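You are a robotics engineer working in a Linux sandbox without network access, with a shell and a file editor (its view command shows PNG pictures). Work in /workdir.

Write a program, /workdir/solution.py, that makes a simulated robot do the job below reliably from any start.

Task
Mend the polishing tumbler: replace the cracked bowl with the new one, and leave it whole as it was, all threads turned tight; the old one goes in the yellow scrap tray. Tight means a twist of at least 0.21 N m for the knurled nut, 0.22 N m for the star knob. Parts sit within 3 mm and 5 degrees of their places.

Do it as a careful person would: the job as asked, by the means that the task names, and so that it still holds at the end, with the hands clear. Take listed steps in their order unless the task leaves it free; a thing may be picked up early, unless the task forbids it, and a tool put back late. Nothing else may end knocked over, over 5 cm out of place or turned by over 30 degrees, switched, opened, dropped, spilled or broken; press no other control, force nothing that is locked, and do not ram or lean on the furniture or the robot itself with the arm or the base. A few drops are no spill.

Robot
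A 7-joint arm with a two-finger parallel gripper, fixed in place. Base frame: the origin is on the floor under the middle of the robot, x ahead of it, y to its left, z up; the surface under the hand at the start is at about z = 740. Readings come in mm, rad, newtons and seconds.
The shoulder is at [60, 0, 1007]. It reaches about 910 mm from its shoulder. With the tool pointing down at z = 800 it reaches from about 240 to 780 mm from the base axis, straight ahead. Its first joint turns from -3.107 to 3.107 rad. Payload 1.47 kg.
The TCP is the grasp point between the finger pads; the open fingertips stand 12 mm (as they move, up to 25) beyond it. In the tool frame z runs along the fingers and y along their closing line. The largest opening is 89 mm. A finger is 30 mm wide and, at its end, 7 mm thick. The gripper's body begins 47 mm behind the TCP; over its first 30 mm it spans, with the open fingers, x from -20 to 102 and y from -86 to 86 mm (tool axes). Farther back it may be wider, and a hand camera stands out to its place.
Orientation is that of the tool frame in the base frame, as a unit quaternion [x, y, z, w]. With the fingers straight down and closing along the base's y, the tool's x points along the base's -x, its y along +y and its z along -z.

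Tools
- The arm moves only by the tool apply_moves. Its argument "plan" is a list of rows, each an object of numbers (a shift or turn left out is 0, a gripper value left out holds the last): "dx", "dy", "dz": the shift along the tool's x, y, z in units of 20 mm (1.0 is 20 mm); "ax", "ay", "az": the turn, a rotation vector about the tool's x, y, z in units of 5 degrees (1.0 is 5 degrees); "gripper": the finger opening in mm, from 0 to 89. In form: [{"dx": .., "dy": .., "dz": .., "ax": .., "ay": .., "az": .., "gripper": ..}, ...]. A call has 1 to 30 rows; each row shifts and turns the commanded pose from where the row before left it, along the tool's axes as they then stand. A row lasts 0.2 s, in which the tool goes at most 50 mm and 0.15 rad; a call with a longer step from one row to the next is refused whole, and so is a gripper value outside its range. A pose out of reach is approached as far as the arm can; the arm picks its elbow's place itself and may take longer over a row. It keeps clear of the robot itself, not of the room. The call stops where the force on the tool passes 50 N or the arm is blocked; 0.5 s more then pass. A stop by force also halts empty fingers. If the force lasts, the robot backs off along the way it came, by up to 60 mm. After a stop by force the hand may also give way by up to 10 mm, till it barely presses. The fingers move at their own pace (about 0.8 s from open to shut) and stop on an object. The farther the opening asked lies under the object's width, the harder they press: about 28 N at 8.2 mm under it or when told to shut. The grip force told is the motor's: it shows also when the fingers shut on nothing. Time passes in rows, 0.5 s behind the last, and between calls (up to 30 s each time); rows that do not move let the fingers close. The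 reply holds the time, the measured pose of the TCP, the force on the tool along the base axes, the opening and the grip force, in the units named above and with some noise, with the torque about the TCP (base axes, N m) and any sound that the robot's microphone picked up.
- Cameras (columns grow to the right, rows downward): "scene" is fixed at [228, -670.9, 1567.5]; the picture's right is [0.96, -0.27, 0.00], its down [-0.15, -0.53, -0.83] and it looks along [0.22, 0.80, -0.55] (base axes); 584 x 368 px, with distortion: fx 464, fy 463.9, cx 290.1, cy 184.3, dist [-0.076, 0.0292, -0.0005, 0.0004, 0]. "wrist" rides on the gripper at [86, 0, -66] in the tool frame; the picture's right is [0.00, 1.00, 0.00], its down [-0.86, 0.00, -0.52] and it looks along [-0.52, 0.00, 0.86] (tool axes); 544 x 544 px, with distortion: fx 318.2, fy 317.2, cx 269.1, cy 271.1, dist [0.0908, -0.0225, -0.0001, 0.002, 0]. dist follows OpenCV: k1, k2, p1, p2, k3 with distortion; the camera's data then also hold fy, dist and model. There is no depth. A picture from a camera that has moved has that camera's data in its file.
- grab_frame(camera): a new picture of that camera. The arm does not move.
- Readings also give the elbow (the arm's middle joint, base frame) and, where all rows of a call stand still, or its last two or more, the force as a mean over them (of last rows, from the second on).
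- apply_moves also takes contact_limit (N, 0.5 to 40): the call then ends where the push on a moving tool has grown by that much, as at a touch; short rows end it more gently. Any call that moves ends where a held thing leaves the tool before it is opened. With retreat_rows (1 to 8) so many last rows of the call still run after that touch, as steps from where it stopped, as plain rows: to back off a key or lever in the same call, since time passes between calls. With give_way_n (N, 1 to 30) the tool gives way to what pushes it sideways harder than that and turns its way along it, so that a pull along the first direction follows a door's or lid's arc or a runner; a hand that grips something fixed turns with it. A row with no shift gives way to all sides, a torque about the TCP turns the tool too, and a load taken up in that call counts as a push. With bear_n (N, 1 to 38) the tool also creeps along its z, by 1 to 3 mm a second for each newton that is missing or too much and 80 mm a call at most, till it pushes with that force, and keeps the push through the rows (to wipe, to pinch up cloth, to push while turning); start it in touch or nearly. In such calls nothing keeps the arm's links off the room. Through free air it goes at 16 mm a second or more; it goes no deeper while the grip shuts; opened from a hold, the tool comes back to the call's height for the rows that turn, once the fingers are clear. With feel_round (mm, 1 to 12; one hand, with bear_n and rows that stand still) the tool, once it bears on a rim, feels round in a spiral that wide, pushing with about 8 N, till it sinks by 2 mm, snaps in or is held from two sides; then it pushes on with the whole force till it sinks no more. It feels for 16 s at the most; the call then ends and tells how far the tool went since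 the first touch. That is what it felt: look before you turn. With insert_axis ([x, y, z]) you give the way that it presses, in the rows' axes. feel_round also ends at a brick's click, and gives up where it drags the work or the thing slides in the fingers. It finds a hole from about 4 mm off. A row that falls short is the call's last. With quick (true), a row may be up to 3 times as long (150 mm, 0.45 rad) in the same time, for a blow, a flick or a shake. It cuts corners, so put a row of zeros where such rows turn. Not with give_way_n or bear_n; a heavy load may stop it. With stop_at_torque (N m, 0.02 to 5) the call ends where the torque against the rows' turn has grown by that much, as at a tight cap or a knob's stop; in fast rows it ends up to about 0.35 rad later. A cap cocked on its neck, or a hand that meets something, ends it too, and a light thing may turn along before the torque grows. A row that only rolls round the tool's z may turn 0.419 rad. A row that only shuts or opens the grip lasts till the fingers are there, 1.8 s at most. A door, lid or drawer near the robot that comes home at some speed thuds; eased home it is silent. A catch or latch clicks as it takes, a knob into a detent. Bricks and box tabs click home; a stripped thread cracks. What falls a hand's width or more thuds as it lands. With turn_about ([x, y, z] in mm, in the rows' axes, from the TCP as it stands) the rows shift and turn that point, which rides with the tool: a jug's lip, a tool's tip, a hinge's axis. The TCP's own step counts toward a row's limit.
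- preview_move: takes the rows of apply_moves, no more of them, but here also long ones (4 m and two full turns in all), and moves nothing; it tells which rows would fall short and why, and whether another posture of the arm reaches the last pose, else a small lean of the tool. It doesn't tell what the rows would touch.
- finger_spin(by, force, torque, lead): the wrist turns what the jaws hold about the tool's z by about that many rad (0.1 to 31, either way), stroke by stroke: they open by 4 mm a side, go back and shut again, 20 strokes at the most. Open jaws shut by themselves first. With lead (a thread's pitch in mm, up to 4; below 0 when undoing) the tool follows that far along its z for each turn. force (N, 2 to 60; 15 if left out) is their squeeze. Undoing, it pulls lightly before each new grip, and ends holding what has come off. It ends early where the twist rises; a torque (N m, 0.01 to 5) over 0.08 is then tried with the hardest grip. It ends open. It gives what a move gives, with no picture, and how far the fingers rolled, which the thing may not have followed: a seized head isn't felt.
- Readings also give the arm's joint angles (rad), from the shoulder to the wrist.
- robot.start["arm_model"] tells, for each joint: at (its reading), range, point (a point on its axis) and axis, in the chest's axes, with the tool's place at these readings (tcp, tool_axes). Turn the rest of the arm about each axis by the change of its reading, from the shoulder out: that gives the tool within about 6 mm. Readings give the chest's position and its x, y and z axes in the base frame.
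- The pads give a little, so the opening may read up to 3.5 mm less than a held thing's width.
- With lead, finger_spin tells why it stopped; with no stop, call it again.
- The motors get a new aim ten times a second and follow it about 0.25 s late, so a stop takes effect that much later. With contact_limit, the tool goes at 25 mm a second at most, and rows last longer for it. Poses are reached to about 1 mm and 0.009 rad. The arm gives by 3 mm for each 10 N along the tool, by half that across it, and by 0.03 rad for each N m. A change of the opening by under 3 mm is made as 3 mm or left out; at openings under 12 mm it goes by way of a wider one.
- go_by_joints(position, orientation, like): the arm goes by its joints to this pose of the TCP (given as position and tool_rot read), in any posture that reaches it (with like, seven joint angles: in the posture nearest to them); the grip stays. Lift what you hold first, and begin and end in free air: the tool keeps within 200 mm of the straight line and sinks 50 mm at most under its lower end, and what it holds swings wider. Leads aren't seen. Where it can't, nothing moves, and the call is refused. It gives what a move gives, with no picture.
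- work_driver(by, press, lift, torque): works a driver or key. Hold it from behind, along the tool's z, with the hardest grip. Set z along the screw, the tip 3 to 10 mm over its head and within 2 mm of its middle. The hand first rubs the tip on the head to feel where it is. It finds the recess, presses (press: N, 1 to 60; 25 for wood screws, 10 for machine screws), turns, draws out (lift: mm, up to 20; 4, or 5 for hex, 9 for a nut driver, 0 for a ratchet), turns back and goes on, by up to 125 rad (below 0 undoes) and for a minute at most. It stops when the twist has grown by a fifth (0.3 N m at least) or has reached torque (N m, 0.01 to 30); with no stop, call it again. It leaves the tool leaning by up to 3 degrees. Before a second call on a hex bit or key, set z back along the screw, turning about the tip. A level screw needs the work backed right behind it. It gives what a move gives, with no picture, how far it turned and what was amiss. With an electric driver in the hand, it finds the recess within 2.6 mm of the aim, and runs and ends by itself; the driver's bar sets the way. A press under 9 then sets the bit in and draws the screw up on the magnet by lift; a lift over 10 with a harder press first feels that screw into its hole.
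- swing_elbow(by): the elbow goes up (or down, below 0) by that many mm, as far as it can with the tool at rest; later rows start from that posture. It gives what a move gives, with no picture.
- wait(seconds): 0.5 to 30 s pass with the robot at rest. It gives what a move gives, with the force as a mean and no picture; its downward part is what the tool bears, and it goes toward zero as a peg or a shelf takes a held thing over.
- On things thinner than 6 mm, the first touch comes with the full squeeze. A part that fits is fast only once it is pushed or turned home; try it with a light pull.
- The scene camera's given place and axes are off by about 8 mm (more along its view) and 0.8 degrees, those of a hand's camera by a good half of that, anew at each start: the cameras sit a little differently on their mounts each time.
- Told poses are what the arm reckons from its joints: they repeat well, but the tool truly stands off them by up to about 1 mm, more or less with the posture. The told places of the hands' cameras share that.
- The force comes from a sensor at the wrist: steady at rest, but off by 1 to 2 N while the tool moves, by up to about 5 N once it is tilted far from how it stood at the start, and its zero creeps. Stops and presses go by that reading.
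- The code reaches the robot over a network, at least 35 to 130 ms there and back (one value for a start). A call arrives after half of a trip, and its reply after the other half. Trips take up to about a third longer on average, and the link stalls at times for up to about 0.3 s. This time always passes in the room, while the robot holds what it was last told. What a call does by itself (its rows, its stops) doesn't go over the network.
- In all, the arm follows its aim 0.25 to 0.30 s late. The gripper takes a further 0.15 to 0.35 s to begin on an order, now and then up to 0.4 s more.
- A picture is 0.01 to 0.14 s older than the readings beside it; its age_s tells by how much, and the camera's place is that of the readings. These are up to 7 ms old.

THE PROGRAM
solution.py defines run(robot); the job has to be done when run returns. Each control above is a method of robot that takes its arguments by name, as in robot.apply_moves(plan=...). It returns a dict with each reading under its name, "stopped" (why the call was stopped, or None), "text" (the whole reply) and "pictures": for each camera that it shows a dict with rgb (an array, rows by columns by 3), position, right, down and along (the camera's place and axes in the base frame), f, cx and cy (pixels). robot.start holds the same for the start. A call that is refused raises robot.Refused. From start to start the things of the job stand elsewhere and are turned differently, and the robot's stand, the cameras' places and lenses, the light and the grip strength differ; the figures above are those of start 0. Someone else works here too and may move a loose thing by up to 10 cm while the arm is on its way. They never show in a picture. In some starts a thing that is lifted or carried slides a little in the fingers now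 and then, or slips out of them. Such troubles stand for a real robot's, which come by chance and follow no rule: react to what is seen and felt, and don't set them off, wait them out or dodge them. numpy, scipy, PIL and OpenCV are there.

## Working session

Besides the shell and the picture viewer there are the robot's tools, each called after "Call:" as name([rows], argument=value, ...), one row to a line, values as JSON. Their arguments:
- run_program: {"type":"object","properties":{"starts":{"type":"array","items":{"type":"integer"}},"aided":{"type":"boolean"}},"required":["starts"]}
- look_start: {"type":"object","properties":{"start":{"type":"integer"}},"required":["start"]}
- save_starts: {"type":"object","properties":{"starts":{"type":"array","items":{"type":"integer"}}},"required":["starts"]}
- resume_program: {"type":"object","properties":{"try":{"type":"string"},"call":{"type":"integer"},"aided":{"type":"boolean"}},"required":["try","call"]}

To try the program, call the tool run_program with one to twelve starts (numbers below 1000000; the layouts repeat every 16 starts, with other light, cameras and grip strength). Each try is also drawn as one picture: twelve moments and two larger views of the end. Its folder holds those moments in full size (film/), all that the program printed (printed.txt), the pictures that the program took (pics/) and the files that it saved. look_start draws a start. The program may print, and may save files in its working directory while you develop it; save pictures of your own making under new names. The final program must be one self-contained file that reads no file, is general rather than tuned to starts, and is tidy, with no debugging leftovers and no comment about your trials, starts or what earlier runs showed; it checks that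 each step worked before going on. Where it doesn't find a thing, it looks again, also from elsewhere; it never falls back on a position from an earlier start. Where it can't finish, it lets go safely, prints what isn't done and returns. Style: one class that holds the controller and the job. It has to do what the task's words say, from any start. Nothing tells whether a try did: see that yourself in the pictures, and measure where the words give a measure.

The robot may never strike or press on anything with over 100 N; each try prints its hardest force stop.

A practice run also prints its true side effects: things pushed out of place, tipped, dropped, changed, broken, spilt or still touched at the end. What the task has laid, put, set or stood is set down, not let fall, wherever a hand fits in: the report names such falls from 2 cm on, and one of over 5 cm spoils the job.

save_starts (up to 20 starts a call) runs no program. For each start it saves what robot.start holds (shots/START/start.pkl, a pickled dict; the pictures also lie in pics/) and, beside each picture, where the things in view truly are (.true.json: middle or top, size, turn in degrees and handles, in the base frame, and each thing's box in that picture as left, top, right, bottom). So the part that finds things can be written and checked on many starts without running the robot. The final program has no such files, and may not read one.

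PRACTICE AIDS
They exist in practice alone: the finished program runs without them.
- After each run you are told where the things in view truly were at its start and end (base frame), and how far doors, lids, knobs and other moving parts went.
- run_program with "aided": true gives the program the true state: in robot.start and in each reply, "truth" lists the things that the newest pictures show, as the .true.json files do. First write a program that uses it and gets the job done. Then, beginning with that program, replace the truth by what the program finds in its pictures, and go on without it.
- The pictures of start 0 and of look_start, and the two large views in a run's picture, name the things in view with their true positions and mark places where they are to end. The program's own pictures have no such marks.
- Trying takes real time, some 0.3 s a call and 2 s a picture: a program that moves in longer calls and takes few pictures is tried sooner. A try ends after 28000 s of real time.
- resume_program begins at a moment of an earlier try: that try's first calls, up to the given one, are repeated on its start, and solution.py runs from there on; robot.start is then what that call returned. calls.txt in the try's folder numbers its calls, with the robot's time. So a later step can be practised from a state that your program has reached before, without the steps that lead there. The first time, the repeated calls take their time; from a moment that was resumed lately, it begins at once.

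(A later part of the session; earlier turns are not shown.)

```bash
cd /workdir/dev; sed -n 720,1040p core.py
```

```text
        for inward, rise, roll in ((70, 60, 0), (0, 9, -2.2), (0, 9, -0.75), (0, 9, 0.75), (40, -5, 1.5), (0, 9, 2.2)):
            place = self.axis - inward * self.yaw(self.bearing(self.axis))[:2, 0]
            self.travel(np.append(place, CRUISE + rise), roll)
            view = self.look()
            centre, score = max((self.circle(view, np.append(self.axis, height + error), radius, 35)
                                 for error in range(-16, 17, 4)), key=lambda found: found[1])
            if score > 0.45:
                views.append(view)
                rims.append(self.outline(view, centre, radius, 2.5, 90))
        if len(views) < 5:
            raise LookupError('the tumbler is not where it was')

        def misfit(x):
            mount = np.append(x[:3], x[3:6] / 100)
            return np.concatenate([x[:6] * np.repeat([0.01, 0.05], 3)] + [
                np.linalg.norm(self.meet(view, rays, height, mount) - x[6:], axis=1) - radius
                for view, rays in zip(views, rims)])
        fit = least_squares(misfit, np.append(np.zeros(6), self.axis), loss='soft_l1', f_scale=0.5)
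        fit = least_squares(misfit, fit.x, loss='cauchy', f_scale=0.2)
        if np.median(np.abs(fit.fun)) > 0.4:
            raise LookupError('the views of the tumbler disagree')
        self.mount, self.axis = np.append(fit.x[:3], fit.x[3:6] / 100), fit.x[6:]
        error = self.touch_top(knob, np.append(self.axis, knob.seat))
        self.datum += error
        self.point = self.point - error * UP

    def touch_top(self, part, foot):
        """Feels how far the top of a small part, beside its collar, stands over its proper height."""
        top = foot[2] + part.height + self.fingertip(21)
        clear = top + max(20, 2 * part.rim[0] + 6 - part.height)
        self.move(self.rows_to([*foot[:2], clear], self.stance()[0], 0.0) + [dict(gripper=21.0)])
        touched = self.feel(top - 12)
        error = self.point[2] - top + 0.3
        self.move(self.rows_up(clear + 5 - self.point[2]))
        if not touched:
            raise LookupError(f'the {part.name} was not felt')
        return error

    # ------------------------------------------------------------------ handling

    @staticmethod
    def opening(part):
        return part.width + (27 if part.bowl else 18 if part.key == 'lid' else 7 if part.inside else 12)

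    @staticmethod
    def grasps(part, tilts):
        """The ways to hold a part: its foot from the TCP, along the hand's level axes, and the tilt.

        A leaning finger keeps its lower corner off the floor, and takes a low part near that corner.
        """
        ways = []
        for tilt, aside in product(tilts, (RIM_GRIP, -RIM_GRIP) if part.bowl else (0.0,)):
            dip = 0.0 if part.on_stud and not part.big else FINGER_HALF * np.sin(tilt)
            back = 12 * np.sin(tilt) if part.bowl else max(dip - part.height / 4, 0) / max(np.tan(tilt), 0.01)
            drop = PAD * (1 - np.cos(tilt)) - dip - part.hold
            ways.append((np.array([PAD * np.sin(tilt) - back, aside, drop]), tilt))
        return ways

    def present_grasp(self):
        return [(self.held.offset, self.stance()[1])]

    def mounted(self):
        """The parts on the stud, from the top down."""
        return [part for part in self.parts.values() if part.on_stud]

    @staticmethod
    def stud_roll(part, offset, tilt):
        """The roll for a part without a thread over the stud; a bowl's is such that the hand is on the near side."""
        return np.sign(offset[1]) * (np.pi / 2 if tilt < 0.2 else 0.9) if part.bowl else 0.0

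    def hand_to_bench(self):
        """The measured TCP and the hand's level axes."""
        point, frame = self.pose()
        return point, self.yaw(np.arctan2(frame[0, 1], -frame[1, 1]))

    def follow_stud(self, view):
        """Keeps the axis up to date from the stud's tip."""
        tip, score = self.circle(view, np.append(self.axis, STUD_TOP), 2.0, 2.5)
        if score > 0.5 and not self.parts['knob'].on_stud:
            self.axis = tip[:2]

    def find_tumbler(self, view):
        """Checks by the rim of lid, bowl or plate that the tumbler stands where it did."""
        top = next((part for part in self.mounted() if part.big), None)
        if top:
            foot = self.spot_best([view], top, np.append(self.axis, top.seat), 120)
        else:
            foot, score = self.circle(view, np.append(self.axis, self.parts['new'].seat), PLATE_RADIUS, 120)
            foot = foot if score > 0.45 else None
        if foot is None:
            return False
        if np.linalg.norm(foot[:2] - self.axis) < 3:
            return True
        self.axis = foot[:2]
        return False

    def seated(self, view, part):
        """Whether the view shows a part in its place on the stud."""
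        found = self.spot(view, part, np.append(self.axis, part.seat), 5)
        return bool(found) and (part.big or found.score > 0.5)

    def bowl_was_moved(self, view):
        """Keeps the place of the waiting new bowl up to date, and tells whether it has changed."""
        new = self.parts['new']
        found = None if new.on_stud or new is self.held else self.spot(view, new, new.at, 130)
        moved = found is not None and np.linalg.norm(found.foot - new.at) > 10
        if moved:
            new.at = found.foot
        return moved

    def over_stud(self, roll, z=CRUISE):
        """Brings the hand over the stud, and gives the view from there."""
        for attempt in range(4):
            self.travel(np.append(self.axis, z if attempt != 1 else z + 80), roll)
            view = self.look()
            if self.find_tumbler(view) and attempt != 1:
                self.follow_stud(view)
                return view
        raise RuntimeError('the tumbler was lost from sight')

    def carry(self, point, roll, tilt):
        """Takes the held part to a point; a small one goes no higher than it takes to clear things."""
        if self.held.big or tilt > 0.4:
            self.travel(point, roll, tilt)
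            return
        start, goal = np.array([*self.point[:2], *self.stance()]), np.array([*point[:2], roll, tilt])
        way = np.linspace(start, goal, int(max(np.hypot(*(goal - start)[:2]) / 22, abs(goal - start)[2] / 0.22)) + 2)
        fields, levels = self.clearances(self.held, BENCH), np.arange(CRUISE, BENCH + HOVER + 25, -5)
        lowest = []
        for x, y, *stance in way:
            column = self.within_reach([(x, y, z) for z in levels], *stance)
            room = self.hand_room(fields, column, *stance, self.held.width)
            lowest.append(levels[max(np.cumprod(room > 18).sum() - 1, 0)])
        lowest = ndimage.maximum_filter1d(lowest, 3)
        lowest = np.minimum(np.maximum.accumulate(lowest), np.maximum.accumulate(lowest[::-1])[::-1])
        rows = []
        for (x, y, *stance), z in zip(way, lowest):
            rows += self.rows_to([x, y, z], *stance)
        self.move(rows + self.rows_to(point, roll, tilt))

    def close_on(self, part, offset):
        self.grip(part.shut)
        if part.shut and part.fallen and not self.holds(part):
            self.grip(0)
        if not self.holds(part):
            self.grip(self.opening(part))
            raise LookupError(f'the {part.name} was missed')
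        self.held, part.offset = part, offset

    def let_go(self, part):
        self.held = None
        self.send([dict(gripper=part.width + 1), dict(gripper=float(self.opening(part)))])

    def slide(self, z, slack, spare=0.0):
        """Slides the held part along the stud to within slack of a height, easing it past the threads.

        A stop that stays after three tries may lie farther off by spare.
        """
        way, line = np.sign(z - self.point[2]), self.point
        for attempt in range(9):
            if not self.feel(z, 5.0) or way * (z - self.point[2]) < slack + spare * (attempt > 2):
                return True
            ease = self.give_way()
            if np.linalg.norm(ease) > 0.25:
                line = place = self.point + 0.7 * ease / np.linalg.norm(ease)
            else:
                place = line + (0.8 + 0.1 * attempt) * self.yaw(2.4 * attempt)[:, 0]
            self.move(self.rows_up(-2 * way) + self.rows(np.append(place[:2], self.point[2])))
        return False

    def unscrew(self, part):
        """Turns the held nut or knob, stroke by stroke, till a light pull finds it free."""
        self.held = None
        rows = self.rows_roll(-0.4, 0.1) + self.rows_roll(0.4 - 2 * ROLL_LIMIT)
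        for _ in range(16):
            self.move(rows + self.rows_up(4.2) + [{}])
            if not self.holds(part):
                raise LookupError(f'the {part.name} was missed')
            back = self.point + self.give_way() + (STROKE_RISE - 4.2) * UP
            if self.force()[2] > -2.0:
                self.held = part
                if not self.feel(self.point[2] + 7, 5.0):
                    return
                self.held = None
            rows = (self.rows(back) + [dict(gripper=self.opening(part))] + self.rows_roll(2 * ROLL_LIMIT)
                    + [dict(gripper=0.0)] + self.rows_roll(-2 * ROLL_LIMIT))
        raise RuntimeError(f'the {part.name} does not come off')

    def take_off(self, part):
        """Takes the topmost part off the stud; the hand leans where the stud would meet its palm."""
        self.grip(self.opening(part))
        depth = STUD_TOP - part.seat - part.hold + PAD
        tilt = 0.0 if part.bowl or depth < PALM_BACK + PAD else np.arccos((PALM_BACK + PAD) / depth)
        offset = self.grasps(part, [tilt])[0][0]
        if part.key in ('lid', 'new'):
            berth = self.choose_berth(part, self.grasps(part, PICK_TILTS if part.bowl else LID_TILTS))
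            offset, tilt = berth.offset, berth.tilt
        roll = ROLL_LIMIT if part.thread else self.stud_roll(part, offset, tilt)
        self.over_stud(roll)
        point = self.tcp_for(np.append(self.axis, part.seat), offset, roll)
        self.settle([*point[:2], CRUISE - 8], roll, tilt)
        if self.feel(point[2], 4.0) and self.point[2] > point[2] + 1.5:
            raise LookupError(f'the hand was stopped on its way to the {part.name}')
        self.close_on(part, offset)
        self.move(self.rows(self.point + self.give_way()))
        if part.thread:
            self.unscrew(part)
        if not self.slide(STUD_TOP - offset[2] + 8, 4):
            raise RuntimeError(f'the {part.name} is stuck on the stud')
        part.on_stud = False

    def out_of_reach(self, part, why):
        """Marks a part as one to fetch when the stud has been stripped; gives the error to raise."""
        part.stranded, part.tried, part.decoys = bool(self.mounted()), [], []
        return LookupError(f'the {part.name} {why}')

    def look_for(self, part, last):
        """Roughly where a lost part lies: on the tumbler, near its last place, on the lid, in a bowl, anywhere."""
        holders = [] if part.big else [other for other in self.parts.values() if other.big]
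        places = [(np.append(self.axis, other.seat + other.floor), 65, other) for other in holders if other.on_stud][:1]
        places += [(last, 150, None)]
        places += [(other.at + other.floor * UP, 65, other) for other in holders if not other.on_stud]
        if part.inside:
            places.sort(key=lambda place: place[2] is not part.inside)
        for centre, reach, holder in places:
            part.inside = holder if holder and holder.bowl else None
            foot = self.spot_best([self.look_down(centre)], part, centre, reach, any_lie=True)
            if foot is not None:
                return foot
        part.inside = None
        return self.spot_best(self.look_round(self.axis), part, last, 600, any_lie=True)

    def search(self, part):
        """Finds a lost part, on the stud or elsewhere, and how it lies."""
        last = np.append(self.axis if part.on_stud else part.at[:2], BENCH)
        self.grip(self.opening(part))
        view = self.look_down(self.axis)
        self.find_tumbler(view)
        part.on_stud = self.seated(view, part)
        if part.on_stud:
            return
        part.at, part.fallen = last, not part.big
        foot = self.look_for(part, last)
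        if foot is None:
            raise self.out_of_reach(part, 'cannot be found')
        if part.inside and part.inside.on_stud:
            raise self.out_of_reach(part, 'lies in the bowl')
        foot[2] = max([foot[2]] + [z for box, z in ((self.tray, TRAY_FLOOR), (self.rest, REST_TOP))
                                   if box and self.read(self.box(box), foot)])
        view = self.look_down(foot)
        found = self.spot(view, part, foot, 25)
        patch = None if part.big else self.patch(view, part, foot, 25)
        if patch and (part.thread or not found):
            found = patch
        if not found:
            part.decoys.append(foot)
            raise LookupError(f'what looked like the {part.name} is something else')
        part.at, part.heading = found.foot, getattr(found, 'heading', None)
        bowl = part.inside and self.spot(view, part.inside, part.inside.at, 30)
        if bowl:
            part.inside.at = bowl.foot
        self.map_bench([view])

    def trough_roll(self, part):
        """The roll at which the hand points from the axis of a bowl to the part that lies in it."""
        spoke = part.at - part.inside.at
        return (self.bearing(part.at) - np.arctan2(spoke[1], spoke[0]) + np.pi) % (2 * np.pi) - np.pi

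    def choose_grasp(self, part):
        """A grasp on a loose part, unlike those that failed; one on its side is taken by its rim if it can be."""
        if part.inside:
            offset, tilt = self.grasps(part, [TROUGH_TILT])[0]
            spoke = np.linalg.norm((part.at - part.inside.at)[:2])
            offset[0] = max(offset[0], spoke + PAD * np.sin(tilt) - TROUGH_GRIP)
            roll = self.trough_roll(part)
            grasp = abs(roll) < ROLL_LIMIT and self.choose(part, part.at, [(offset, tilt)], [roll], least=-12)
            if grasp:
                return grasp
            part.inside.turn = roll
            self.transfer(part.inside, self.turn_bowl)
            raise LookupError(f'the bowl had to be turned to get at the {part.name}')
        plain = [(offset, tilt) for offset, tilt in self.grasps(part, PICK_TILTS if part.big or part.fallen else [0.0])
                 if offset[1] * part.turn <= 0]
        shifted = [(offset + [shift, 0, 0], tilt) for offset, tilt in plain[:3] for shift in (-10, 10) if part.fallen]
        choices = [np.linspace(-2.1, 2.1, 29)]
        if part.heading is not None:
            choices.insert(0, self.bearing(part.at) - part.heading + np.pi * np.arange(-2, 3))
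        for rolls, (grasps, least) in product(choices, ((plain, 1), (plain + shifted, -12))):
            rolls = [roll for roll in rolls
                     if abs(roll) < ROLL_LIMIT and all(abs(roll - other) > 0.4 for other in part.tried)]
            grasp = self.choose(part, part.at, grasps, rolls, least=least)
            if grasp:
                return grasp
        raise self.out_of_reach(part, 'is out of reach')

    def hover_over(self, part):
        """Brings the open hand over a loose part, where it is seen again; gives the grasp."""
        self.grip(self.opening(part))
        for _ in range(3):
            grasp = self.choose_grasp(part)
            hover = grasp.point + HOVER * UP
            if grasp.room > 8:
                self.travel(hover, grasp.roll, grasp.tilt)
            else:
                self.travel([*hover[:2], max(hover[2], CRUISE)], grasp.roll, grasp.tilt)
                self.approach(part, grasp, hover)
            found = part.heading is None and self.spot(self.look(), part, part.at, 30)
            if not found and part.fallen:
                return grasp
            if not found:
                break
            moved, part.at = np.linalg.norm(found.foot - part.at), found.foot
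            if moved < 6:
                return grasp
        raise LookupError(f'the {part.name} is not where it was')

    def approach(self, part, grasp, point, short=0.0):
        """Goes gently toward a loose part; a touch may leave the hand that much short of the point."""
        if not self.send(self.rows_to(point, grasp.roll, grasp.tilt), contact_limit=4.0):
            return
        if self.point[2] > point[2] + short:
```

```bash
cd /workdir/dev; sed -n 1040,1320p core.py
```

```text
        if self.point[2] > point[2] + short:
            part.tried.append(grasp.roll)
            self.feel(self.point[2] + 30, 8.0)
            raise LookupError(f'the hand was stopped on its way to the {part.name}')
        self.move(self.rows_up(1.5))

    def pick_up(self, part):
        """Takes a part that lies loose."""
        grasp = self.hover_over(part)
        point = self.tcp_for(part.at, grasp.offset, grasp.roll)
        self.settle(point + (HOVER - 2) * UP, grasp.roll, grasp.tilt)
        self.approach(part, grasp, point, 13 if part.fallen else 2)
        part.tried.append(grasp.roll)
        self.close_on(part, grasp.offset)
        part.tried.clear()
        self.move(self.rows_up(15))

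    def weigh_up(self, part, view):
        """Measures how the part lies in the fingers; one that has slid down seems nearer to the camera."""
        point, axes = self.hand_to_bench()
        foot = point + axes @ part.offset
        if part.big:
            bore, score = self.circle(view, foot + part.bore[1] * UP, part.bore[0], 10)
            found = bore - part.bore[1] * UP if score > 0.4 else None
        else:
            found = self.spot_best([view], part, foot, 10)
        if found is not None:
            sight = found + part.bore[1] * UP - self.camera(view)[0]
            slid = sight * ((foot - found)[:2] @ sight[:2]) / (sight[:2] @ sight[:2] + 15 ** 2)
            part.offset = axes.T @ (found + slid * (part.big or slid[2] < -3) - point)

    def set_down(self, part, berth):
        """Lowers the held part till it stands, and lets go."""
        self.carry(berth.point + HOVER * UP, berth.roll, berth.tilt)
        view = self.look()
        if self.bowl_was_moved(view) and not self.choose(part, berth.foot, self.present_grasp(), [berth.roll]):
            return False
        if not part.fallen:
            self.weigh_up(part, view)
        point = self.tcp_for(berth.foot, part.offset, berth.roll)
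        self.move(self.rows_to(point + (HOVER - 10) * UP, berth.roll, berth.tilt))
        rows = self.rows_to(point + 15 * UP, berth.roll, berth.tilt)
        early = self.send(rows, contact_limit=4.0)
        self.check_hold()
        if early or not self.feel(point[2] - 10):
            self.move(self.rows_up(30))
            return False
        part.at, part.inside = berth.foot, None
        self.let_go(part)
        self.move(self.rows_to(self.point + 45 * UP, berth.roll, berth.tilt))
        return True

    def lay_aside(self, part, sweep=()):
        """Sets the held part on a free place, with room for the hand to lean by the sweep's tilts."""
        for _ in range(4):
            berth = self.choose_berth(part, self.present_grasp(), sweep)
            if self.set_down(part, berth):
                return berth
            self.bare &= ~self.disc(berth.foot, part.rim[0])
            if berth.foot[2] > BENCH:
                self.bare &= ~self.box(self.rest)
                self.rest = None
        raise RuntimeError(f'the {part.name} could not be laid aside')

    def scrap(self, part):
        """Sets the part in the middle of the tray, and looks whether it stands there."""
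        for _ in range(3):
            berth = self.choose(part, np.append(self.tray.centre, TRAY_FLOOR), self.present_grasp())
            if berth and self.set_down(part, berth):
                break
            self.tray = self.find_box(self.look_round(self.tray.centre), TRAY) or self.tray
        else:
            raise RuntimeError(f'the {part.name} could not be put in the tray')
        views = self.overview([np.degrees(self.bearing(self.tray.centre))])
        self.tray = self.find_box(views, TRAY) or self.tray
        foot = self.spot_best(views, part, part.at, 120)
        part.at = part.at if foot is None else foot
        if np.linalg.norm(part.at[:2] - self.tray.centre) > 20:
            raise LookupError(f'the {part.name} is not in the middle of the tray')
        part.done = True

    def turn_bowl(self, bowl):
        """Sets the held bowl down where it stood, as nearly as can be with its turn; a far one is brought nearer."""
        wanted, bowl.turn = self.stance()[0] - bowl.turn, 0.0
        if np.linalg.norm((bowl.at - SHOULDER)[:2]) < TROUGH_RANGE + 10:
            for roll in sorted(np.linspace(-2.1, 2.1, 29), key=lambda roll: -np.cos(roll - wanted)):
                berth = self.choose(bowl, bowl.at, self.present_grasp(), [roll])
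                if berth and self.set_down(bowl, berth):
                    return
        self.lay_aside(bowl)

    def topple(self, part, roll, middle):
        """Gives a loose part, whose middle is that high, a quarter turn about the fingers' closing line."""
        first, last = TOPPLE_TILTS
        aside = (middle - 2) / np.sin(first) - FINGER_HALF
        offsets = [np.array([aside * np.cos(tilt) + PAD * np.sin(tilt), 0,
                             -PAD * np.cos(tilt) - FINGER_HALF * abs(np.sin(tilt)) - 2]) for tilt in TOPPLE_TILTS]
        take, leave = (self.tcp_for(part.at, offset, roll) for offset in offsets)
        self.grip(self.opening(part))
        self.move(self.rows_to(take + 40 * UP, roll, first))
        self.settle(take + 30 * UP, roll, first)
        self.feel(take[2])
        self.close_on(part, offsets[0])
        self.move(self.rows_up(20) + self.rows_to(leave + 18 * UP, roll, last) + self.rows_up(-9) + [{}])
        self.feel(leave[2] - 6, 3.5)
        self.let_go(part)
        self.move(self.rows_up(45))

    def set_upright(self, part):
        """Sets the held part on a free place and turns it over till it lies flat, and any collar down."""
        flat, by_rim = not part.thread and part.heading is None, self.reading['finger_gap'] > part.width - 5
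        roll = self.lay_aside(part, () if flat else TOPPLE_TILTS).roll
        for _ in range(5 if by_rim else 0):
            excess = 0.0 if flat else self.touch_top(part, part.at)
            if abs(excess) < 2:
                part.fallen, part.heading = False, None
                return
            self.topple(part, roll, part.rim[0] if excess > 0 else (part.height + excess) / 2)
            patch = self.patch(self.look_down(part.at), part, part.at, 10)
            if not patch:
                break
            part.at = patch.foot
            self.grip(self.opening(part))
            self.travel(part.at + (part.hold + HOVER) * UP, roll)
        raise LookupError(f'the {part.name} does not lie upright')

    def hangs_on_stud(self):
        """Whether the held part meets the stud when it is pushed sideways."""
        start = self.point
        self.move(self.rows_up(3) + self.rows(self.point + 3 * self.frame[:, 1]) + [{}])
        push = -self.force() @ self.frame[:, 1]
        self.move(self.rows(start + 3 * UP) + self.rows(start))
        return push > 1.0

    def thread_on(self, part):
        """Threads the held part on the stud and lowers it to its seat or thread; tells whether it went."""
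        tilt = self.stance()[1]
        roll = -ROLL_LIMIT if part.thread else self.stud_roll(part, part.offset, tilt)
        hover = np.append(self.axis, STUD_TOP + (12 if part.big else 40))
        self.carry(self.tcp_for(hover, part.offset, roll), roll, tilt)
        view = self.look()
        if not part.big:
            if not self.find_tumbler(view):
                return False
            self.follow_stud(view)
        self.weigh_up(part, view)
        above = self.tcp_for(np.append(self.axis, STUD_TOP + 8), part.offset, roll)
        self.settle(above, roll, tilt)
        lowest, slack = part.seat + part.thread + part.short - part.offset[2], max(3 - part.short, 1.5)
        if self.slide(lowest, slack, 7):
            if self.point[2] < lowest + slack and not part.big or self.hangs_on_stud():
                return True
        if not self.slide(above[2], 4):
            raise RuntimeError(f'the {part.name} is stuck on the stud')
        return False

    def put_on(self, part):
        if part.fallen:
            self.set_upright(part)
            self.pick_up(part)
        if not any(self.thread_on(part) for _ in range(3)):
            self.lay_aside(part)
            raise LookupError(f'the {part.name} did not go on the stud')
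        part.on_stud = True
        self.let_go(part)
        if part.thread:
            self.screw_tight(part)
            self.move(self.rows_up(15))
            if self.touch_top(part, np.append(self.axis, part.seat)) > 2.0:
                raise LookupError(f'the {part.name} jammed before it was down')
        else:
            self.move(self.rows_up(max(CRUISE - self.point[2], 0)))
            if not self.seated(self.look(), part) and not self.seated(self.look_down(self.axis), part):
                raise LookupError(f'the {part.name} is not on its seat')
        part.done = True

    def screw_tight(self, part):
        """Turns the nut or knob down, stroke by stroke, till it takes the whole torque."""
        point = np.append(self.axis, part.seat + part.thread + part.hold)
        for _ in range(18):
            self.move([dict(gripper=self.opening(part))] + self.rows_roll(-ROLL_LIMIT - self.stance()[0])
                      + self.rows_to(point, -ROLL_LIMIT, 0.0) + [dict(gripper=0.0)] + self.rows_up(-1.0))
            if not self.send(self.rows_roll(2 * ROLL_LIMIT), stop_at_torque=0.1):
                point = point + self.give_way()
                point[2] = max(point[2] - STROKE_RISE, part.seat + part.hold)
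                continue
            self.reading = self.robot.finger_spin(by=1.5, force=25.0, torque=TIGHT, lead=PITCH)
            self.take_aim()
            if 'torque' in (self.reading['stopped'] or ''):
                return
        part.fallen = True
        raise LookupError(f'the {part.name} does not tighten')

    # ----------------------------------------------------------------------- job

    def fetch(self, part, lost):
        if lost:
            self.search(part)
        if part.on_stud:
            self.take_off(part)
        else:
            self.pick_up(part)

    def transfer(self, part, deliver):
        """Fetches a part and delivers it, anew if it is missed or lost on the way, unless it is stranded."""
        lost, part.stranded, part.done = part.fallen or part.stranded, False, False
        for _ in range(10):
            try:
                self.unwind()
                if not self.held:
                    self.fetch(part, lost)
                deliver(part)
                return
            except LookupError as trouble:
                print(f'{trouble}; ' + ('stripping the stud to get at it' if part.stranded else 'trying again'))
                lost = True
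            if part.stranded:
                return
        raise RuntimeError(f'the {part.name} could not be moved')

    def next_step(self):
        """The part to move next and how to deliver it, or None when the job is done."""
        old, mounted = self.parts['old'], self.mounted()
        stranded = [part for part in self.parts.values() if part.stranded]
        if stranded or old.on_stud:
            part = (mounted or stranded)[0]
            return part, self.scrap if part is old else self.lay_aside
        waiting = [part for part in self.parts.values() if not part.done]
        return (waiting[-1], self.scrap if waiting[-1] is old else self.put_on) if waiting else None

    def get_ready(self):
        for _ in range(3):
            try:
                self.survey()
                break
            except LookupError as trouble:
                print(f'{trouble}; looking again')
        else:
            raise RuntimeError('the tumbler could not be located')
        lid, self.parts['old'].at = self.parts['lid'], np.append(self.tray.centre, TRAY_FLOOR)
        lid.at = self.choose_berth(lid, self.grasps(lid, LID_TILTS)).foot

    def give_up(self):
        """Lays aside what is held, or else lowers it till it stands, and clears the hand."""
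        self.take_aim()
        point, axes = self.hand_to_bench()
        if self.held:
            foot = point + axes @ self.held.offset
            if foot[2] > STUD_TOP or np.linalg.norm(foot[:2] - self.axis) > 15:
                with suppress(LookupError, RuntimeError, self.robot.Refused):
                    self.lay_aside(self.held)
        with suppress(self.robot.Refused):
            self.take_aim()
            if self.held:
                self.held = None
                self.feel(BENCH + 20)
            self.grip(min(self.reading['finger_gap'] + 14, 89))
            self.feel(max(self.point[2], CRUISE + 50), 8.0)

    def mend(self):
        try:
            self.get_ready()
            for _ in range(60):
                step = self.next_step()
                if not step:
                    break
                self.transfer(*step)
            else:
                raise RuntimeError('parts keep getting lost')
            self.move(self.rows_to(self.point + 60 * UP, *self.stance()))
            print('The tumbler is mended.')
        except (LookupError, RuntimeError, self.robot.Refused) as trouble:
            steps = [('scrap' if part.key == 'old' else 'fit') + ' the ' + part.name
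                     for part in reversed(self.parts.values()) if not part.done]
            print(f'Stopped: {trouble}. Not done: ' + (', '.join(steps) or 'clear the hand') + '.')
            self.give_up()


def run(robot):
    TumblerMender(robot).mend()
```

```bash
cd /workdir/dev; cat tr.sh; ./tr.sh 045_start81 170 | awk -F' ' '$1>=312' | head -90; cat ../runs/045_start81/printed.txt | tail -20
```

```text
#!/bin/sh
# tr.sh RUN [grep-args]: compact trace
cat /workdir/runs/$1/trace.txt | sed 's/stopped in row \([0-9]*\): the force on the tool changed.*/CONTACT/; s/{.contact_limit.: \([0-9.]*\)}/cl\1/; s/stopped in row \([0-9]*\): the torque grew.*/TORQUE\1/; s/{.stop_at_torque.: \([0-9.]*\)}/tq\1/; s/, /,/g' | cut -c1-${2:-170}
 find_box ((view,view,view),{'size': (200,200),'z': 762.0,'tint': (0.17,-0.9 -> {centre=[603.0,94.0] along=[0.0,1.0] size=(200,200) error=9.00} 
 spot (view,lid,[603.0,94.0,889.0],500) -> {foot=[630.57,317.41,889.0] score=0.28} 
 spot (view,lid,[603.0,94.0,889.0],500) -> {foot=[634.97,315.17,889.0] score=0.92} 
 spot (view,lid,[603.0,94.0,889.0],500) -> {foot=[637.58,307.36,889.0] score=0.89} 
 spot (view,new,[603.0,94.0,740.0],700) -> {foot=[478.1,546.75,740.0] score=0.97} 
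 spot (view,new,[603.0,94.0,740.0],700) -> {foot=[482.22,543.26,740.0] score=0.96} 
 spot (view,new,[603.0,94.0,740.0],700) -> {foot=[495.98,505.87,740.0] score=0.40} 
 feel (963.94) -> True err [-0.43,0.26,0.0]
 touch_top (knob,[635.23,314.34,931.0]) -> 0.26 
 calibrate () -> None axis [635.23,314.34] mount [-1.99,-1.95,-10.0,-0.84,0.04,0.07] datum 0.26
 find_box ((view,view,view),{'size': (200,200),'z': 762.0,'tint': (0.17,-0.9 -> {centre=[600.5,95.0] along=[0.0,1.0] size=(200,200) error=1.00} 
 find_box ((view,view,view),{'size': (140,44),'z': 746.0,'tint': (0.27,-0.3,-> {centre=[441.0,110.0] along=[0.0,1.0] size=(140,44) error=3.00} 
 spot (view,new,[478.1,546.75,740.0],40) -> {foot=[477.99,545.78,740.0] score=0.95} 
 spot (view,new,[478.1,546.75,740.0],40) -> {foot=[481.1,545.91,740.0] score=0.97} 
 spot (view,new,[478.1,546.75,740.0],40) -> {foot=[487.39,517.8,740.0] score=0.41} 
 choose (lid,arr,(([0.0,0.0,-38.0],0.00),([2.16,0.0,-39.25],0.09),([4.06, -> {score=81.15 foot=[462.0,366.0,740.0] point=[462.0,366.0,778.0] room=24.19 roll=0.00 tilt=0.0
== transfer (knob,lay_aside)
 unwind () -> None 
 spot (view,lid,[635.23,314.34,889.0],120) -> {foot=[635.07,314.07,889.0] score=0.76} 
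 follow_stud (view) -> None axis [635.23,314.34]
 feel (957.50,4.00) -> False err [-0.03,0.06,0.24]
 feel (974.30,5.00) -> False err [-0.02,0.09,-0.77]
 feel (980.50,5.00) -> False err [-0.12,0.19,-0.26]
 slide (980.50,4) -> True 
 choose (knob,arr,(([0.0,0.0,-26.5],0.00)),arr) -> {score=94.59 foot=[582.0,486.0,740.0] point=[582.0,486.0,766.5] room=26.50 roll=1.20 tilt=0.00 offset=[0.0,0.0,-26.5]} 
 spot (view,new,[481.1,545.91,740.0],130) -> {foot=[480.14,546.71,740.0] score=0.26} 
 spot (view,knob,[582.0,485.4,820.04],10) -> {foot=[583.03,485.8,820.04] score=0.99} 
 weigh_up (knob,view) -> None offset [0.75,0.81,-26.5]
 feel (756.50) -> True err [-0.47,0.2,0.0]
== transfer (fibre,lay_aside)
 unwind () -> None 
 spot (view,lid,[635.23,314.34,889.0],120) -> {foot=[635.19,314.25,889.0] score=0.80} 
 follow_stud (view) -> None axis [634.66,314.37]
 feel (950.60,4.00) -> False err [-0.06,-0.27,-0.06]
 feel (979.60,5.00) -> False err [-0.12,0.08,-0.16]
 slide (979.60,4) -> True 
 choose (fibre,[[441.0,62.0,753.0],[441.0,110.0,753.0],[441.0,158.0,75 -> {score=41.00 foot=[441.0,158.0,753.0] point=[441.0,158.0,778.6] room=21.73 roll=0.00 tilt=0.00 o
 spot (view,new,[481.1,545.91,740.0],130) -> None 
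 spot (view,fibre,[440.1,157.6,832.94],10) -> {foot=[440.73,158.18,832.94] score=0.70} 
 weigh_up (fibre,view) -> None offset [0.8,0.29,-25.6]
 feel (768.60) -> True err [-0.07,-0.12,0.0]
== transfer (lid,lay_aside)
 unwind () -> None 
 choose (lid,arr,(([0.0,0.0,-38.0],0.00),([2.16,0.0,-39.25],0.09),([4.06, -> {score=81.15 foot=[456.0,342.0,740.0] point=[456.0,342.0,778.0] room=30.00 roll=0.00 tilt=0.0
 spot (view,lid,[634.66,314.37,889.0],120) -> {foot=[635.23,314.22,889.0] score=0.94} 
 follow_stud (view) -> None axis [634.82,314.46]
 feel (927.00,4.00) -> False err [-0.32,-0.46,-0.06]
 feel (992.00,5.00) -> False err [0.28,0.0,-0.56]
 slide (992.00,4) -> True 
 choose (lid,arr,(([0.0,0.0,-38.0],0.00)),arr) -> {score=81.14 foot=[456.0,342.0,740.0] point=[456.0,342.0,778.0] room=30.15 roll=0.00 tilt=0.00 offset=[0.0,0.0,-38.0]} 
 spot (view,new,[481.1,545.91,740.0],130) -> None 
 weigh_up (lid,view) -> None offset [0.0,0.33,-38.31]
 feel (768.31) -> True err [0.18,-0.15,0.0]
== transfer (nut,lay_aside)
 unwind () -> None 
 spot (view,old,[634.82,314.46,825.0],120) -> {foot=[636.07,314.64,825.0] score=0.63} 
 follow_stud (view) -> None axis [635.11,314.49]
 feel (910.50,4.00) -> False err [-0.11,-0.39,-0.26]
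 feel (927.30,5.00) -> False err [-0.21,0.47,0.03]
 feel (980.50,5.00) -> False err [-0.31,0.47,-0.76]
 slide (980.50,4) -> True 
 choose (nut,arr,(([0.0,0.0,-26.5],0.00)),arr) -> {score=83.49 foot=[486.0,234.0,740.0] point=[486.0,234.0,766.5] room=18.00 roll=-1.20 tilt=0.00 offset=[0.0,0.0,-26.5]} 
 spot (view,new,[481.1,545.91,740.0],130) -> None 
 spot (view,nut,[485.8,234.3,819.64],10) -> {foot=[485.85,233.35,819.64] score=0.85} 
 weigh_up (nut,view) -> None offset [-0.95,0.07,-26.5]
 feel (756.50) -> True err [-0.15,-0.15,0.0]
== transfer (steel,lay_aside)
 unwind () -> None 
 spot (view,old,[635.11,314.49,825.0],120) -> {foot=[634.31,314.64,825.0] score=0.63} 
 follow_stud (view) -> None axis [634.82,314.6]
 feel (904.60,4.00) -> False err [-0.02,-0.3,-0.16]
 feel (979.60,5.00) -> False err [-0.46,-0.22,0.24]
 slide (979.60,4) -> True 
 choose (steel,[[441.0,62.0,753.0],[441.0,110.0,753.0]],(([0.0,0.0,-25. -> {score=40.10 foot=[441.0,62.0,753.0] point=[441.0,62.0,778.6] room=22.48 roll=-0.90 tilt=0.00 o
 spot (view,new,[481.1,545.91,740.0],130) -> None 
 spot (view,steel,[440.4,61.9,833.44],10) -> {foot=[440.38,61.85,833.44] score=0.89} 
 weigh_up (steel,view) -> None offset [-0.05,-0.0,-25.6]
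 feel (768.60) -> True err [0.08,-0.35,0.0]
== transfer (cushion,lay_aside)
 unwind () -> None 
 spot (view,old,[634.82,314.6,825.0],120) -> {foot=[636.33,314.72,825.0] score=0.68} 
 follow_stud (view) -> None axis [634.63,314.27]
 feel (896.67,4.00) -> False err [0.15,0.12,-0.44]
 feel (979.67,5.00) -> False err [-0.12,0.08,0.16]
 slide (979.67,4) -> True 
 choose (cushion,[[441.0,110.0,753.0]],(([6.25,0.0,-25.67],0.26))) -> {score=24.62 foot=[441.0,110.0,753.0] point=[438.75,115.83,778.67] room=16.97 roll=1.50 tilt=0.26 of
 spot (view,new,[481.1,545.91,740.0],130) -> None 
 spot (view,cushion,[440.75,110.27,832.86],10) -> {foot=[441.1,111.33,832.86] score=0.83} 
 weigh_up (cushion,view) -> None offset [5.39,0.71,-25.67]
 feel (768.67) -> True err [-0.12,0.92,0.0]
nut grip 0/-0.06 4/0.2 8/0.16 13/0.12 18/0.07 22/0.05 27/0.06 32/0.02 | 9/0.18 5/0.25 2/0.3 -1/0.38
the star knob slipped from the fingers; trying again
the hand was stopped on its way to the star knob; trying again
knob grip 0/-0.01 4/0.31 9/0.22 13/0.2 18/0.14 22/0.09 27/0.04 32/0.03 | 10/0.22 5/0.26 1/0.26 -2/0.61
The tumbler is mended.
t 960.9 calls 455
```

```bash
cd /workdir/dev; cat harness.py; cat maps.py; cat replay.py
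```

```text
# ======================= development harness =======================
import pickle, traceback, time
class Spy:
    def __init__(s, robot, log):
        s._r, s._log, s.start, s.Refused, s.calls, s.truth = robot, log, robot.start, robot.Refused, [], {}
        s._see(robot.start)
    def _see(s, r):
        for t in r.get('truth') or []: s.truth[t['name']] = t
    def __getattr__(s, name):
        def call(**kw):
            try: r = getattr(s._r, name)(**kw)
            except s.Refused as e:
                s._log(f'REFUSED {name} {e}'); s.calls.append((name, kw, str(e))); raise
            slim = dict(r)
            if r.get('pictures'): slim['pictures'] = {c: {k: v for k, v in p.items() if k != 'rgb'} for c, p in r['pictures'].items()}
            s.calls.append((name, kw, slim)); s._see(r)
            if name == 'grab_frame': s._log(f'  #{len(s.calls)} pic')
            else:
                skip = ('time_s','position','tool_rot','ft_','finger_gap','grip_force','joint angles','elbow','chest','joints allow','mean force','stops so far','stopped')
                extra = ' | '.join(x for x in r['text'].split('\n') if not x.startswith(skip))
                opt = {k: v for k, v in kw.items() if k not in ('plan', 'position', 'orientation', 'like')}
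                s._log(f"  #{len(s.calls)} {name[:5]}{len(kw.get('plan', ''))} {opt or ''} t{r['time_s']} p{r['position']} F{r['ft_force']} Tz{r['ft_torque'][2]} g{r['finger_gap']} j7 {r['joint angles'][6]} {(r['stopped'] or '')[:60]} {extra[:200]}")
            return r
        return call
def fmt(x):
    if isinstance(x, np.ndarray): return str(np.round(x, 2).tolist()) if x.size < 10 else 'arr'
    if isinstance(x, SimpleNamespace):
        return x.key if hasattr(x, 'key') else 'view' if hasattr(x, 'lens') else '{' + ' '.join(f'{k}={fmt(v)}' for k, v in vars(x).items()) + '}'
    if isinstance(x, (list, tuple)): return '(' + ','.join(map(fmt, x[:4])) + ')'
    if isinstance(x, (float, np.floating)): return f'{x:.2f}'
    return getattr(x, '__name__', None) or str(x)
def traced(robot, lines):
    spy = Spy(robot, lines.append)
    m = TumblerMender(spy)
    def wrap(name):
        f = getattr(m, name)
        def g(*a, **k):
            if name in ('transfer',): lines.append(f'== {name} {fmt(a)}')
            try: r = f(*a, **k)
            except Exception as e:
                if name in ('take_off', 'pick_up', 'put_on', 'lay_aside', 'scrap', 'survey'): lines.append(f'!! {name}: {e!r}')
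                raise
            note = ''
            if name == 'weigh_up': note = 'offset ' + fmt(a[0].offset)
            if name in ('follow_stud', 'calibrate'): note = f'axis {fmt(m.axis)}' + (f' mount {fmt(m.mount*[1,1,1,100,100,100])} datum {m.datum:.2f}' if name == 'calibrate' else '')
            if name == 'feel': note = 'err ' + fmt(m.pose()[0] - m.point)
            if name not in ('take_off', 'pick_up', 'put_on', 'lay_aside', 'scrap', 'survey', 'transfer'):
                lines.append(f' {name} {fmt(a[1:] if name in ("spot", "circle", "find_box") and False else a)[:70]} -> {fmt(r)} {note}')
            return r
        g.__name__ = name
        setattr(m, name, g)
    for name in ('transfer', 'take_off', 'pick_up', 'put_on', 'lay_aside', 'scrap', 'survey', 'spot', 'weigh_up', 'follow_stud', 'calibrate', 'choose', 'find_box', 'feel') + EXTRA_TRACE:
        if hasattr(m, name): wrap(name)
    return spy, m
EXTRA_TRACE = ('slide', 'touch_top', 'hangs_on_stud', 'search', 'patch', 'topple', 'set_upright', 'trough_roll', 'turn_bowl', 'unwind')
def job(m): m.mend()
def run(robot):
    lines = []
    spy, m = traced(robot, lines)
    try: job(m)
    except Exception:
        lines.append(traceback.format_exc()); print(traceback.format_exc()[-500:])
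    open('trace.txt', 'w').write('\n'.join(lines))
    start = {k: v for k, v in robot.start.items() if k != 'pictures'}
    pickle.dump(dict(start=start, calls=spy.calls), open('calls.pkl', 'wb'))
    print('t', m.reading['time_s'], 'calls', len(spy.calls))
"""cache of surveyed states"""
import sys,io,contextlib,os; sys.path.insert(0,'/workdir/dev')
from replay import *
KEYS=('mount','datum','axis','bench_colour','tray','rest','bare','outside','votes')
def state(run):
    p=f'/tmp/state_{run}.pkl'
    if not os.path.exists(p):
        with contextlib.redirect_stdout(io.StringIO()): m,f,lines,g=replay(run,24)
        pickle.dump(({k:getattr(m,k) for k in KEYS},m.parts['new'].at),open(p,'wb'))
    d,at=pickle.load(open(p,'rb')); g=load(); f=Fake(run); m=g['TumblerMender'](f)
    for k,v in d.items(): setattr(m,k,v)
    m.parts['new'].at=at
    return m,f,g
import pickle, cv2, sys, glob, numpy as np
class End(BaseException): pass
class Fake:
    class Refused(Exception): pass
    def __init__(s,run,upto=None):
        s.dir=glob.glob(f'/workdir/runs/{run}')[0]; d=pickle.load(open(s.dir+'/calls.pkl','rb')); s.start=d['start']; s.calls=d['calls']; s.n=0; s.upto=upto
        s.pics=sorted(f for f in glob.glob(s.dir+'/pics/*_wrist.png') if not f.endswith('/000_wrist.png')); s.pics.sort(key=lambda f:int(f.split('/')[-1].split('_')[0]))
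        idx=[i for i,c in enumerate(s.calls) if c[0]=='grab_frame' and c[1]['camera']=='wrist']; s.file=dict(zip(idx,s.pics[-len(idx):]))
    def reply(s,i):
        r=s.calls[i][2]
        if isinstance(r,str): raise s.Refused(r)
        if i in s.file: r=dict(r); r['pictures']={'wrist':dict(r['pictures']['wrist'],rgb=cv2.imread(s.file[i])[...,::-1])}
        return r
    def __getattr__(s,name):
        def call(**kw):
            if s.n>=len(s.calls) or s.calls[s.n][0]!=name or (s.upto and s.n>=s.upto): raise End(f'at {s.n}: {name}')
            s.n+=1; return s.reply(s.n-1)
        return call
def load(extra=''):
    g={}; exec(compile(open('/workdir/dev/core.py').read()+open('/workdir/dev/harness.py').read()+extra,'sol','exec'),g); return g
def replay(run,upto=None):
    g=load(); lines=[]; f=Fake(run,upto); spy,m=g['traced'](f,lines)
    try: m.mend()
    except End as e: lines.append(str(e))
    return m,f,lines,g
def view(m,f,n):
    """the view of call number n (1-based)"""
    class R:
        def grab_frame(s,camera): return f.reply(n-1)
    old=m.robot; m.robot=R(); v=m.look(); m.robot=old; return v
```

```bash
cd /workdir/dev; cat > seg.sh <<'EOF'
#!/bin/sh
# seg.sh RUN a b [width]: trace lines from call a to call b
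./tr.sh $1 ${4:-170} | awk -v a="$2" -v b="$3" '{ if (match($0,/^  #[0-9]+/)) n=substr($0,4,RLENGTH-3)+0; if (n>=a && n<=b) print }'
EOF
chmod +x seg.sh; ./seg.sh 045_start81 322 345 200
```

```text
  #322 apply1  t679.4 p[540.8,384.0,1016.3] F[0.2,0.4,0.7] Tz-0.01 g88.8 j7 0.066  
  #323 apply1  t680.2 p[540.8,384.3,1016.1] F[0.1,0.1,1.0] Tz0.0 g88.8 j7 0.066  
  #324 pic
 spot (view,knob,[590.12,423.68,740.0],25) -> {foot=[589.95,423.81,740.0] score=0.98} 
 patch (view,knob,[590.12,423.68,740.0],25) -> {foot=[591.07,422.78,740.0] score=0.76 heading=None} 
 search (knob) -> None 
  #325 apply1  t682.0 p[540.7,384.3,1016.1] F[0.4,0.2,1.0] Tz0.0 g49.7 j7 0.066  
 choose (knob,[591.07,422.78,740.0],(([0.0,0.0,-26.5],0.00),([4.17,0.0,- -> None 
 choose (knob,[591.07,422.78,740.0],(([0.0,0.0,-26.5],0.00),([4.17,0.0,- -> {score=-30.65 foot=[591.07,422.78,740.0] point=[587.97,432.28,766.5] room=-10.82 roll=-1.20 tilt=0.00 offset=[-10.0,0.0,-26.
  #326 apply13  t685.7 p[581.3,427.2,995.4] F[0.4,0.2,0.9] Tz0.0 g49.7 j7 -1.107  
  #327 apply4 cl4.0 t692.4 p[588.3,431.7,846.7] F[0.2,-0.1,0.8] Tz0.0 g49.7 j7 -1.056  
  #328 pic
 spot (view,knob,[591.07,422.78,740.0],30) -> {foot=[589.63,423.5,740.0] score=0.95} 
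  #329 apply1  t693.3 p[586.7,432.7,845.3] F[0.3,0.0,0.8] Tz0.0 g49.7 j7 -1.052  
  #330 go_by0  t694.2 p[586.5,432.9,845.1] F[0.2,0.3,0.9] Tz0.0 g49.7 j7 -1.052  
  #331 apply2 cl4.0 t696.5 p[587.2,433.8,816.2] F[0.4,0.4,1.4] Tz0.01 g49.7 j7 -1.045 CONTACT
  #332 apply1 cl8.0 t697.3 p[586.6,432.2,815.7] F[0.2,0.1,3.8] Tz-0.01 g49.7 j7 -1.042 CONTACT
 feel (845.94,8.00) -> True err [-0.6,-1.6,0.0]
!! pick_up: LookupError('the hand was stopped on its way to the star knob')
 unwind () -> None 
  #333 apply1  t698.1 p[587.1,433.0,815.7] F[0.1,-0.7,3.9] Tz-0.02 g49.7 j7 -1.042  
  #334 apply15  t701.8 p[578.6,282.4,1014.8] F[0.1,0.1,1.0] Tz0.0 g49.7 j7 0.024  heard: thud,thud
  #335 apply1  t703.2 p[579.1,282.4,1015.0] F[0.2,0.1,0.9] Tz0.0 g88.8 j7 0.026  
  #336 pic
 spot (view,lid,[635.59,313.89,889.0],120) -> {foot=[635.29,314.39,889.0] score=0.96} 
 spot (view,knob,[635.59,313.89,931.0],5) -> None 
  #337 apply1  t704.2 p[579.2,282.5,1015.0] F[0.3,0.0,1.0] Tz0.01 g88.8 j7 0.026  
  #338 apply1  t705.1 p[579.2,282.5,1015.0] F[0.5,0.2,1.1] Tz0.0 g88.8 j7 0.026  
  #339 pic
 spot (view,knob,[635.59,313.89,900.0],65) -> None 
 patch (view,knob,[635.59,313.89,900.0],65) -> None 
  #340 apply3  t706.5 p[539.7,383.4,1014.9] F[0.1,0.0,1.0] Tz0.0 g88.8 j7 0.054  
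  #341 apply1  t707.4 p[539.6,383.3,1015.1] F[0.5,-0.2,0.7] Tz0.01 g88.8 j7 0.052  
  #342 pic
 spot (view,knob,[589.63,423.5,740.0],150) -> {foot=[590.45,423.49,740.0] score=0.98} 
 patch (view,knob,[589.63,423.5,740.0],150) -> {foot=[591.02,422.76,740.0] score=0.75 heading=None} 
  #343 apply1  t708.5 p[539.6,383.3,1015.1] F[0.6,-0.1,0.7] Tz0.02 g88.8 j7 0.052  
  #344 apply1  t709.4 p[539.6,383.3,1015.1] F[0.4,0.1,0.8] Tz0.01 g88.8 j7 0.052  
  #345 pic
 spot (view,knob,[590.45,423.49,740.0],25) -> {foot=[590.44,423.52,740.0] score=0.98} 
 patch (view,knob,[590.45,423.49,740.0],25) -> {foot=[591.81,421.94,740.0] score=0.84 heading=None} 
 search (knob) -> None 
```

```bash
cd /workdir/dev; cat ../runs/045_start86/printed.txt | cut -c1-200; ./tr.sh 045_start86 190 | grep -E '^==|^!!|choose|heard|left the' | tail -42
```

```text
the knurled nut slipped from the fingers; trying again
the knurled nut is out of reach; stripping the stud to get at it
the hand was stopped on its way to the knurled nut; trying again
the hand was stopped on its way to the knurled nut; trying again
the hand was stopped on its way to the knurled nut; trying again
the knurled nut is out of reach; trying again
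the hand was stopped on its way to the knurled nut; trying again
the hand was stopped on its way to the knurled nut; trying again
the hand was stopped on its way to the knurled nut; trying again
the knurled nut is out of reach; trying again
the hand was stopped on its way to the knurled nut; trying again
the hand was stopped on its way to the knurled nut; trying again
Stopped: the knurled nut could not be moved. Not done: fit the new bowl, fit the rubber cushion, fit the steel washer, fit the knurled nut, fit the lid, fit the fibre washer, fit the star knob.
t 850.8 calls 451
!! put_on: LookupError('the knurled nut slipped from the fingers')
 choose (nut,[504.52,284.91,740.0],(([0.0,0.0,-26.5],0.00),([4.17,0.0,-2 -> None 
 choose (nut,[504.52,284.91,740.0],(([0.0,0.0,-26.5],0.00),([4.17,0.0,-2 -> None 
!! pick_up: LookupError('the knurled nut is out of reach')
== transfer (steel,lay_aside)
 choose (steel,[[339.5,159.5,753.0],[339.5,111.5,753.0]],(([0.0,0.0,-25 -> {score=41.00 foot=[339.5,111.5,753.0] point=[339.5,111.5,778.6] room=25.19 roll=0.00 tilt=0.00 offset=[0.0,0.0,-25.
== transfer (cushion,lay_aside)
 choose (cushion,[[339.5,159.5,753.0]],(([6.25,0.0,-25.67],0.26))) -> {score=28.25 foot=[339.5,159.5,753.0] point=[338.46,153.34,778.67] room=21.63 roll=-0.90 tilt=0.26 offset=[6.25,0.0,-25.
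== transfer (new,lay_aside)
 choose (new,arr,(([0.0,73.0,-76.0],0.00),([0.0,-73.0,-76.0],0.00),([2.08,-> {score=70.53 foot=[462.0,540.0,740.0] point=[399.06,576.98,816.0] room=62.27 roll=0.00 tilt=0.00 offset=[0.0,-73.
 choose (new,arr,(([0.0,-73.0,-76.0],0.00)),arr) -> {score=70.51 foot=[462.0,540.0,740.0] point=[399.06,576.98,816.0] room=62.27 roll=0.00 tilt=0.00 offset=[0.0,-73.0,-76.0]} 
== transfer (nut,lay_aside)
 choose (nut,[504.15,285.29,740.0],(([0.0,0.0,-26.5],0.00),([4.17,0.0,-2 -> None 
 choose (nut,[504.15,285.29,740.0],(([0.0,0.0,-26.5],0.00),([4.17,0.0,-2 -> {score=-27.98 foot=[504.15,285.29,740.0] point=[504.53,270.2,770.18] room=-4.74 roll=-1.05 tilt=0.35 offset=[15.1,
!! pick_up: LookupError('the hand was stopped on its way to the knurled nut')
 choose (nut,[504.19,285.42,740.0],(([0.0,0.0,-26.5],0.00),([4.17,0.0,-2 -> None 
 choose (nut,[504.19,285.42,740.0],(([0.0,0.0,-26.5],0.00),([4.17,0.0,-2 -> {score=-31.40 foot=[504.19,285.42,740.0] point=[505.92,275.57,766.5] room=-10.82 roll=1.95 tilt=0.00 offset=[-10.0
!! pick_up: LookupError('the hand was stopped on its way to the knurled nut')
 choose (nut,[504.17,285.01,740.0],(([0.0,0.0,-26.5],0.00),([4.17,0.0,-2 -> None 
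 choose (nut,[504.17,285.01,740.0],(([0.0,0.0,-26.5],0.00),([4.17,0.0,-2 -> {score=-41.21 foot=[504.17,285.01,740.0] point=[511.03,271.56,770.18] room=-9.00 roll=-1.50 tilt=0.35 offset=[15.1
!! pick_up: LookupError('the hand was stopped on its way to the knurled nut')
 choose (nut,[504.19,284.98,740.0],(([0.0,0.0,-26.5],0.00),([4.17,0.0,-2 -> None 
 choose (nut,[504.19,284.98,740.0],(([0.0,0.0,-26.5],0.00),([4.17,0.0,-2 -> None 
!! pick_up: LookupError('the knurled nut is out of reach')
 choose (nut,[504.09,285.23,740.0],(([0.0,0.0,-26.5],0.00),([4.17,0.0,-2 -> None 
 choose (nut,[504.09,285.23,740.0],(([0.0,0.0,-26.5],0.00),([4.17,0.0,-2 -> {score=-27.98 foot=[504.09,285.23,740.0] point=[504.47,270.13,770.18] room=-4.74 roll=-1.05 tilt=0.35 offset=[15.1
!! pick_up: LookupError('the hand was stopped on its way to the knurled nut')
 choose (nut,[504.41,285.26,740.0],(([0.0,0.0,-26.5],0.00),([4.17,0.0,-2 -> None 
 choose (nut,[504.41,285.26,740.0],(([0.0,0.0,-26.5],0.00),([4.17,0.0,-2 -> {score=-31.40 foot=[504.41,285.26,740.0] point=[506.14,275.41,766.5] room=-10.82 roll=1.95 tilt=0.00 offset=[-10.0
!! pick_up: LookupError('the hand was stopped on its way to the knurled nut')
 choose (nut,[504.14,285.02,740.0],(([0.0,0.0,-26.5],0.00),([4.17,0.0,-2 -> None 
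 choose (nut,[504.14,285.02,740.0],(([0.0,0.0,-26.5],0.00),([4.17,0.0,-2 -> {score=-41.21 foot=[504.14,285.02,740.0] point=[510.99,271.57,770.18] room=-9.00 roll=-1.50 tilt=0.35 offset=[15.1
!! pick_up: LookupError('the hand was stopped on its way to the knurled nut')
 choose (nut,[504.18,285.11,740.0],(([0.0,0.0,-26.5],0.00),([4.17,0.0,-2 -> None 
 choose (nut,[504.18,285.11,740.0],(([0.0,0.0,-26.5],0.00),([4.17,0.0,-2 -> None 
!! pick_up: LookupError('the knurled nut is out of reach')
 choose (nut,[504.38,285.3,740.0],(([0.0,0.0,-26.5],0.00),([4.17,0.0,-28 -> None 
 choose (nut,[504.38,285.3,740.0],(([0.0,0.0,-26.5],0.00),([4.17,0.0,-28 -> {score=-27.98 foot=[504.38,285.3,740.0] point=[504.76,270.2,770.18] room=-4.74 roll=-1.05 tilt=0.35 offset=[15.1,0
!! pick_up: LookupError('the hand was stopped on its way to the knurled nut')
 choose (nut,[504.09,285.29,740.0],(([0.0,0.0,-26.5],0.00),([4.17,0.0,-2 -> None 
 choose (nut,[504.09,285.29,740.0],(([0.0,0.0,-26.5],0.00),([4.17,0.0,-2 -> {score=-31.40 foot=[504.09,285.29,740.0] point=[505.83,275.44,766.5] room=-10.82 roll=1.95 tilt=0.00 offset=[-10.0
!! pick_up: LookupError('the hand was stopped on its way to the knurled nut')
```

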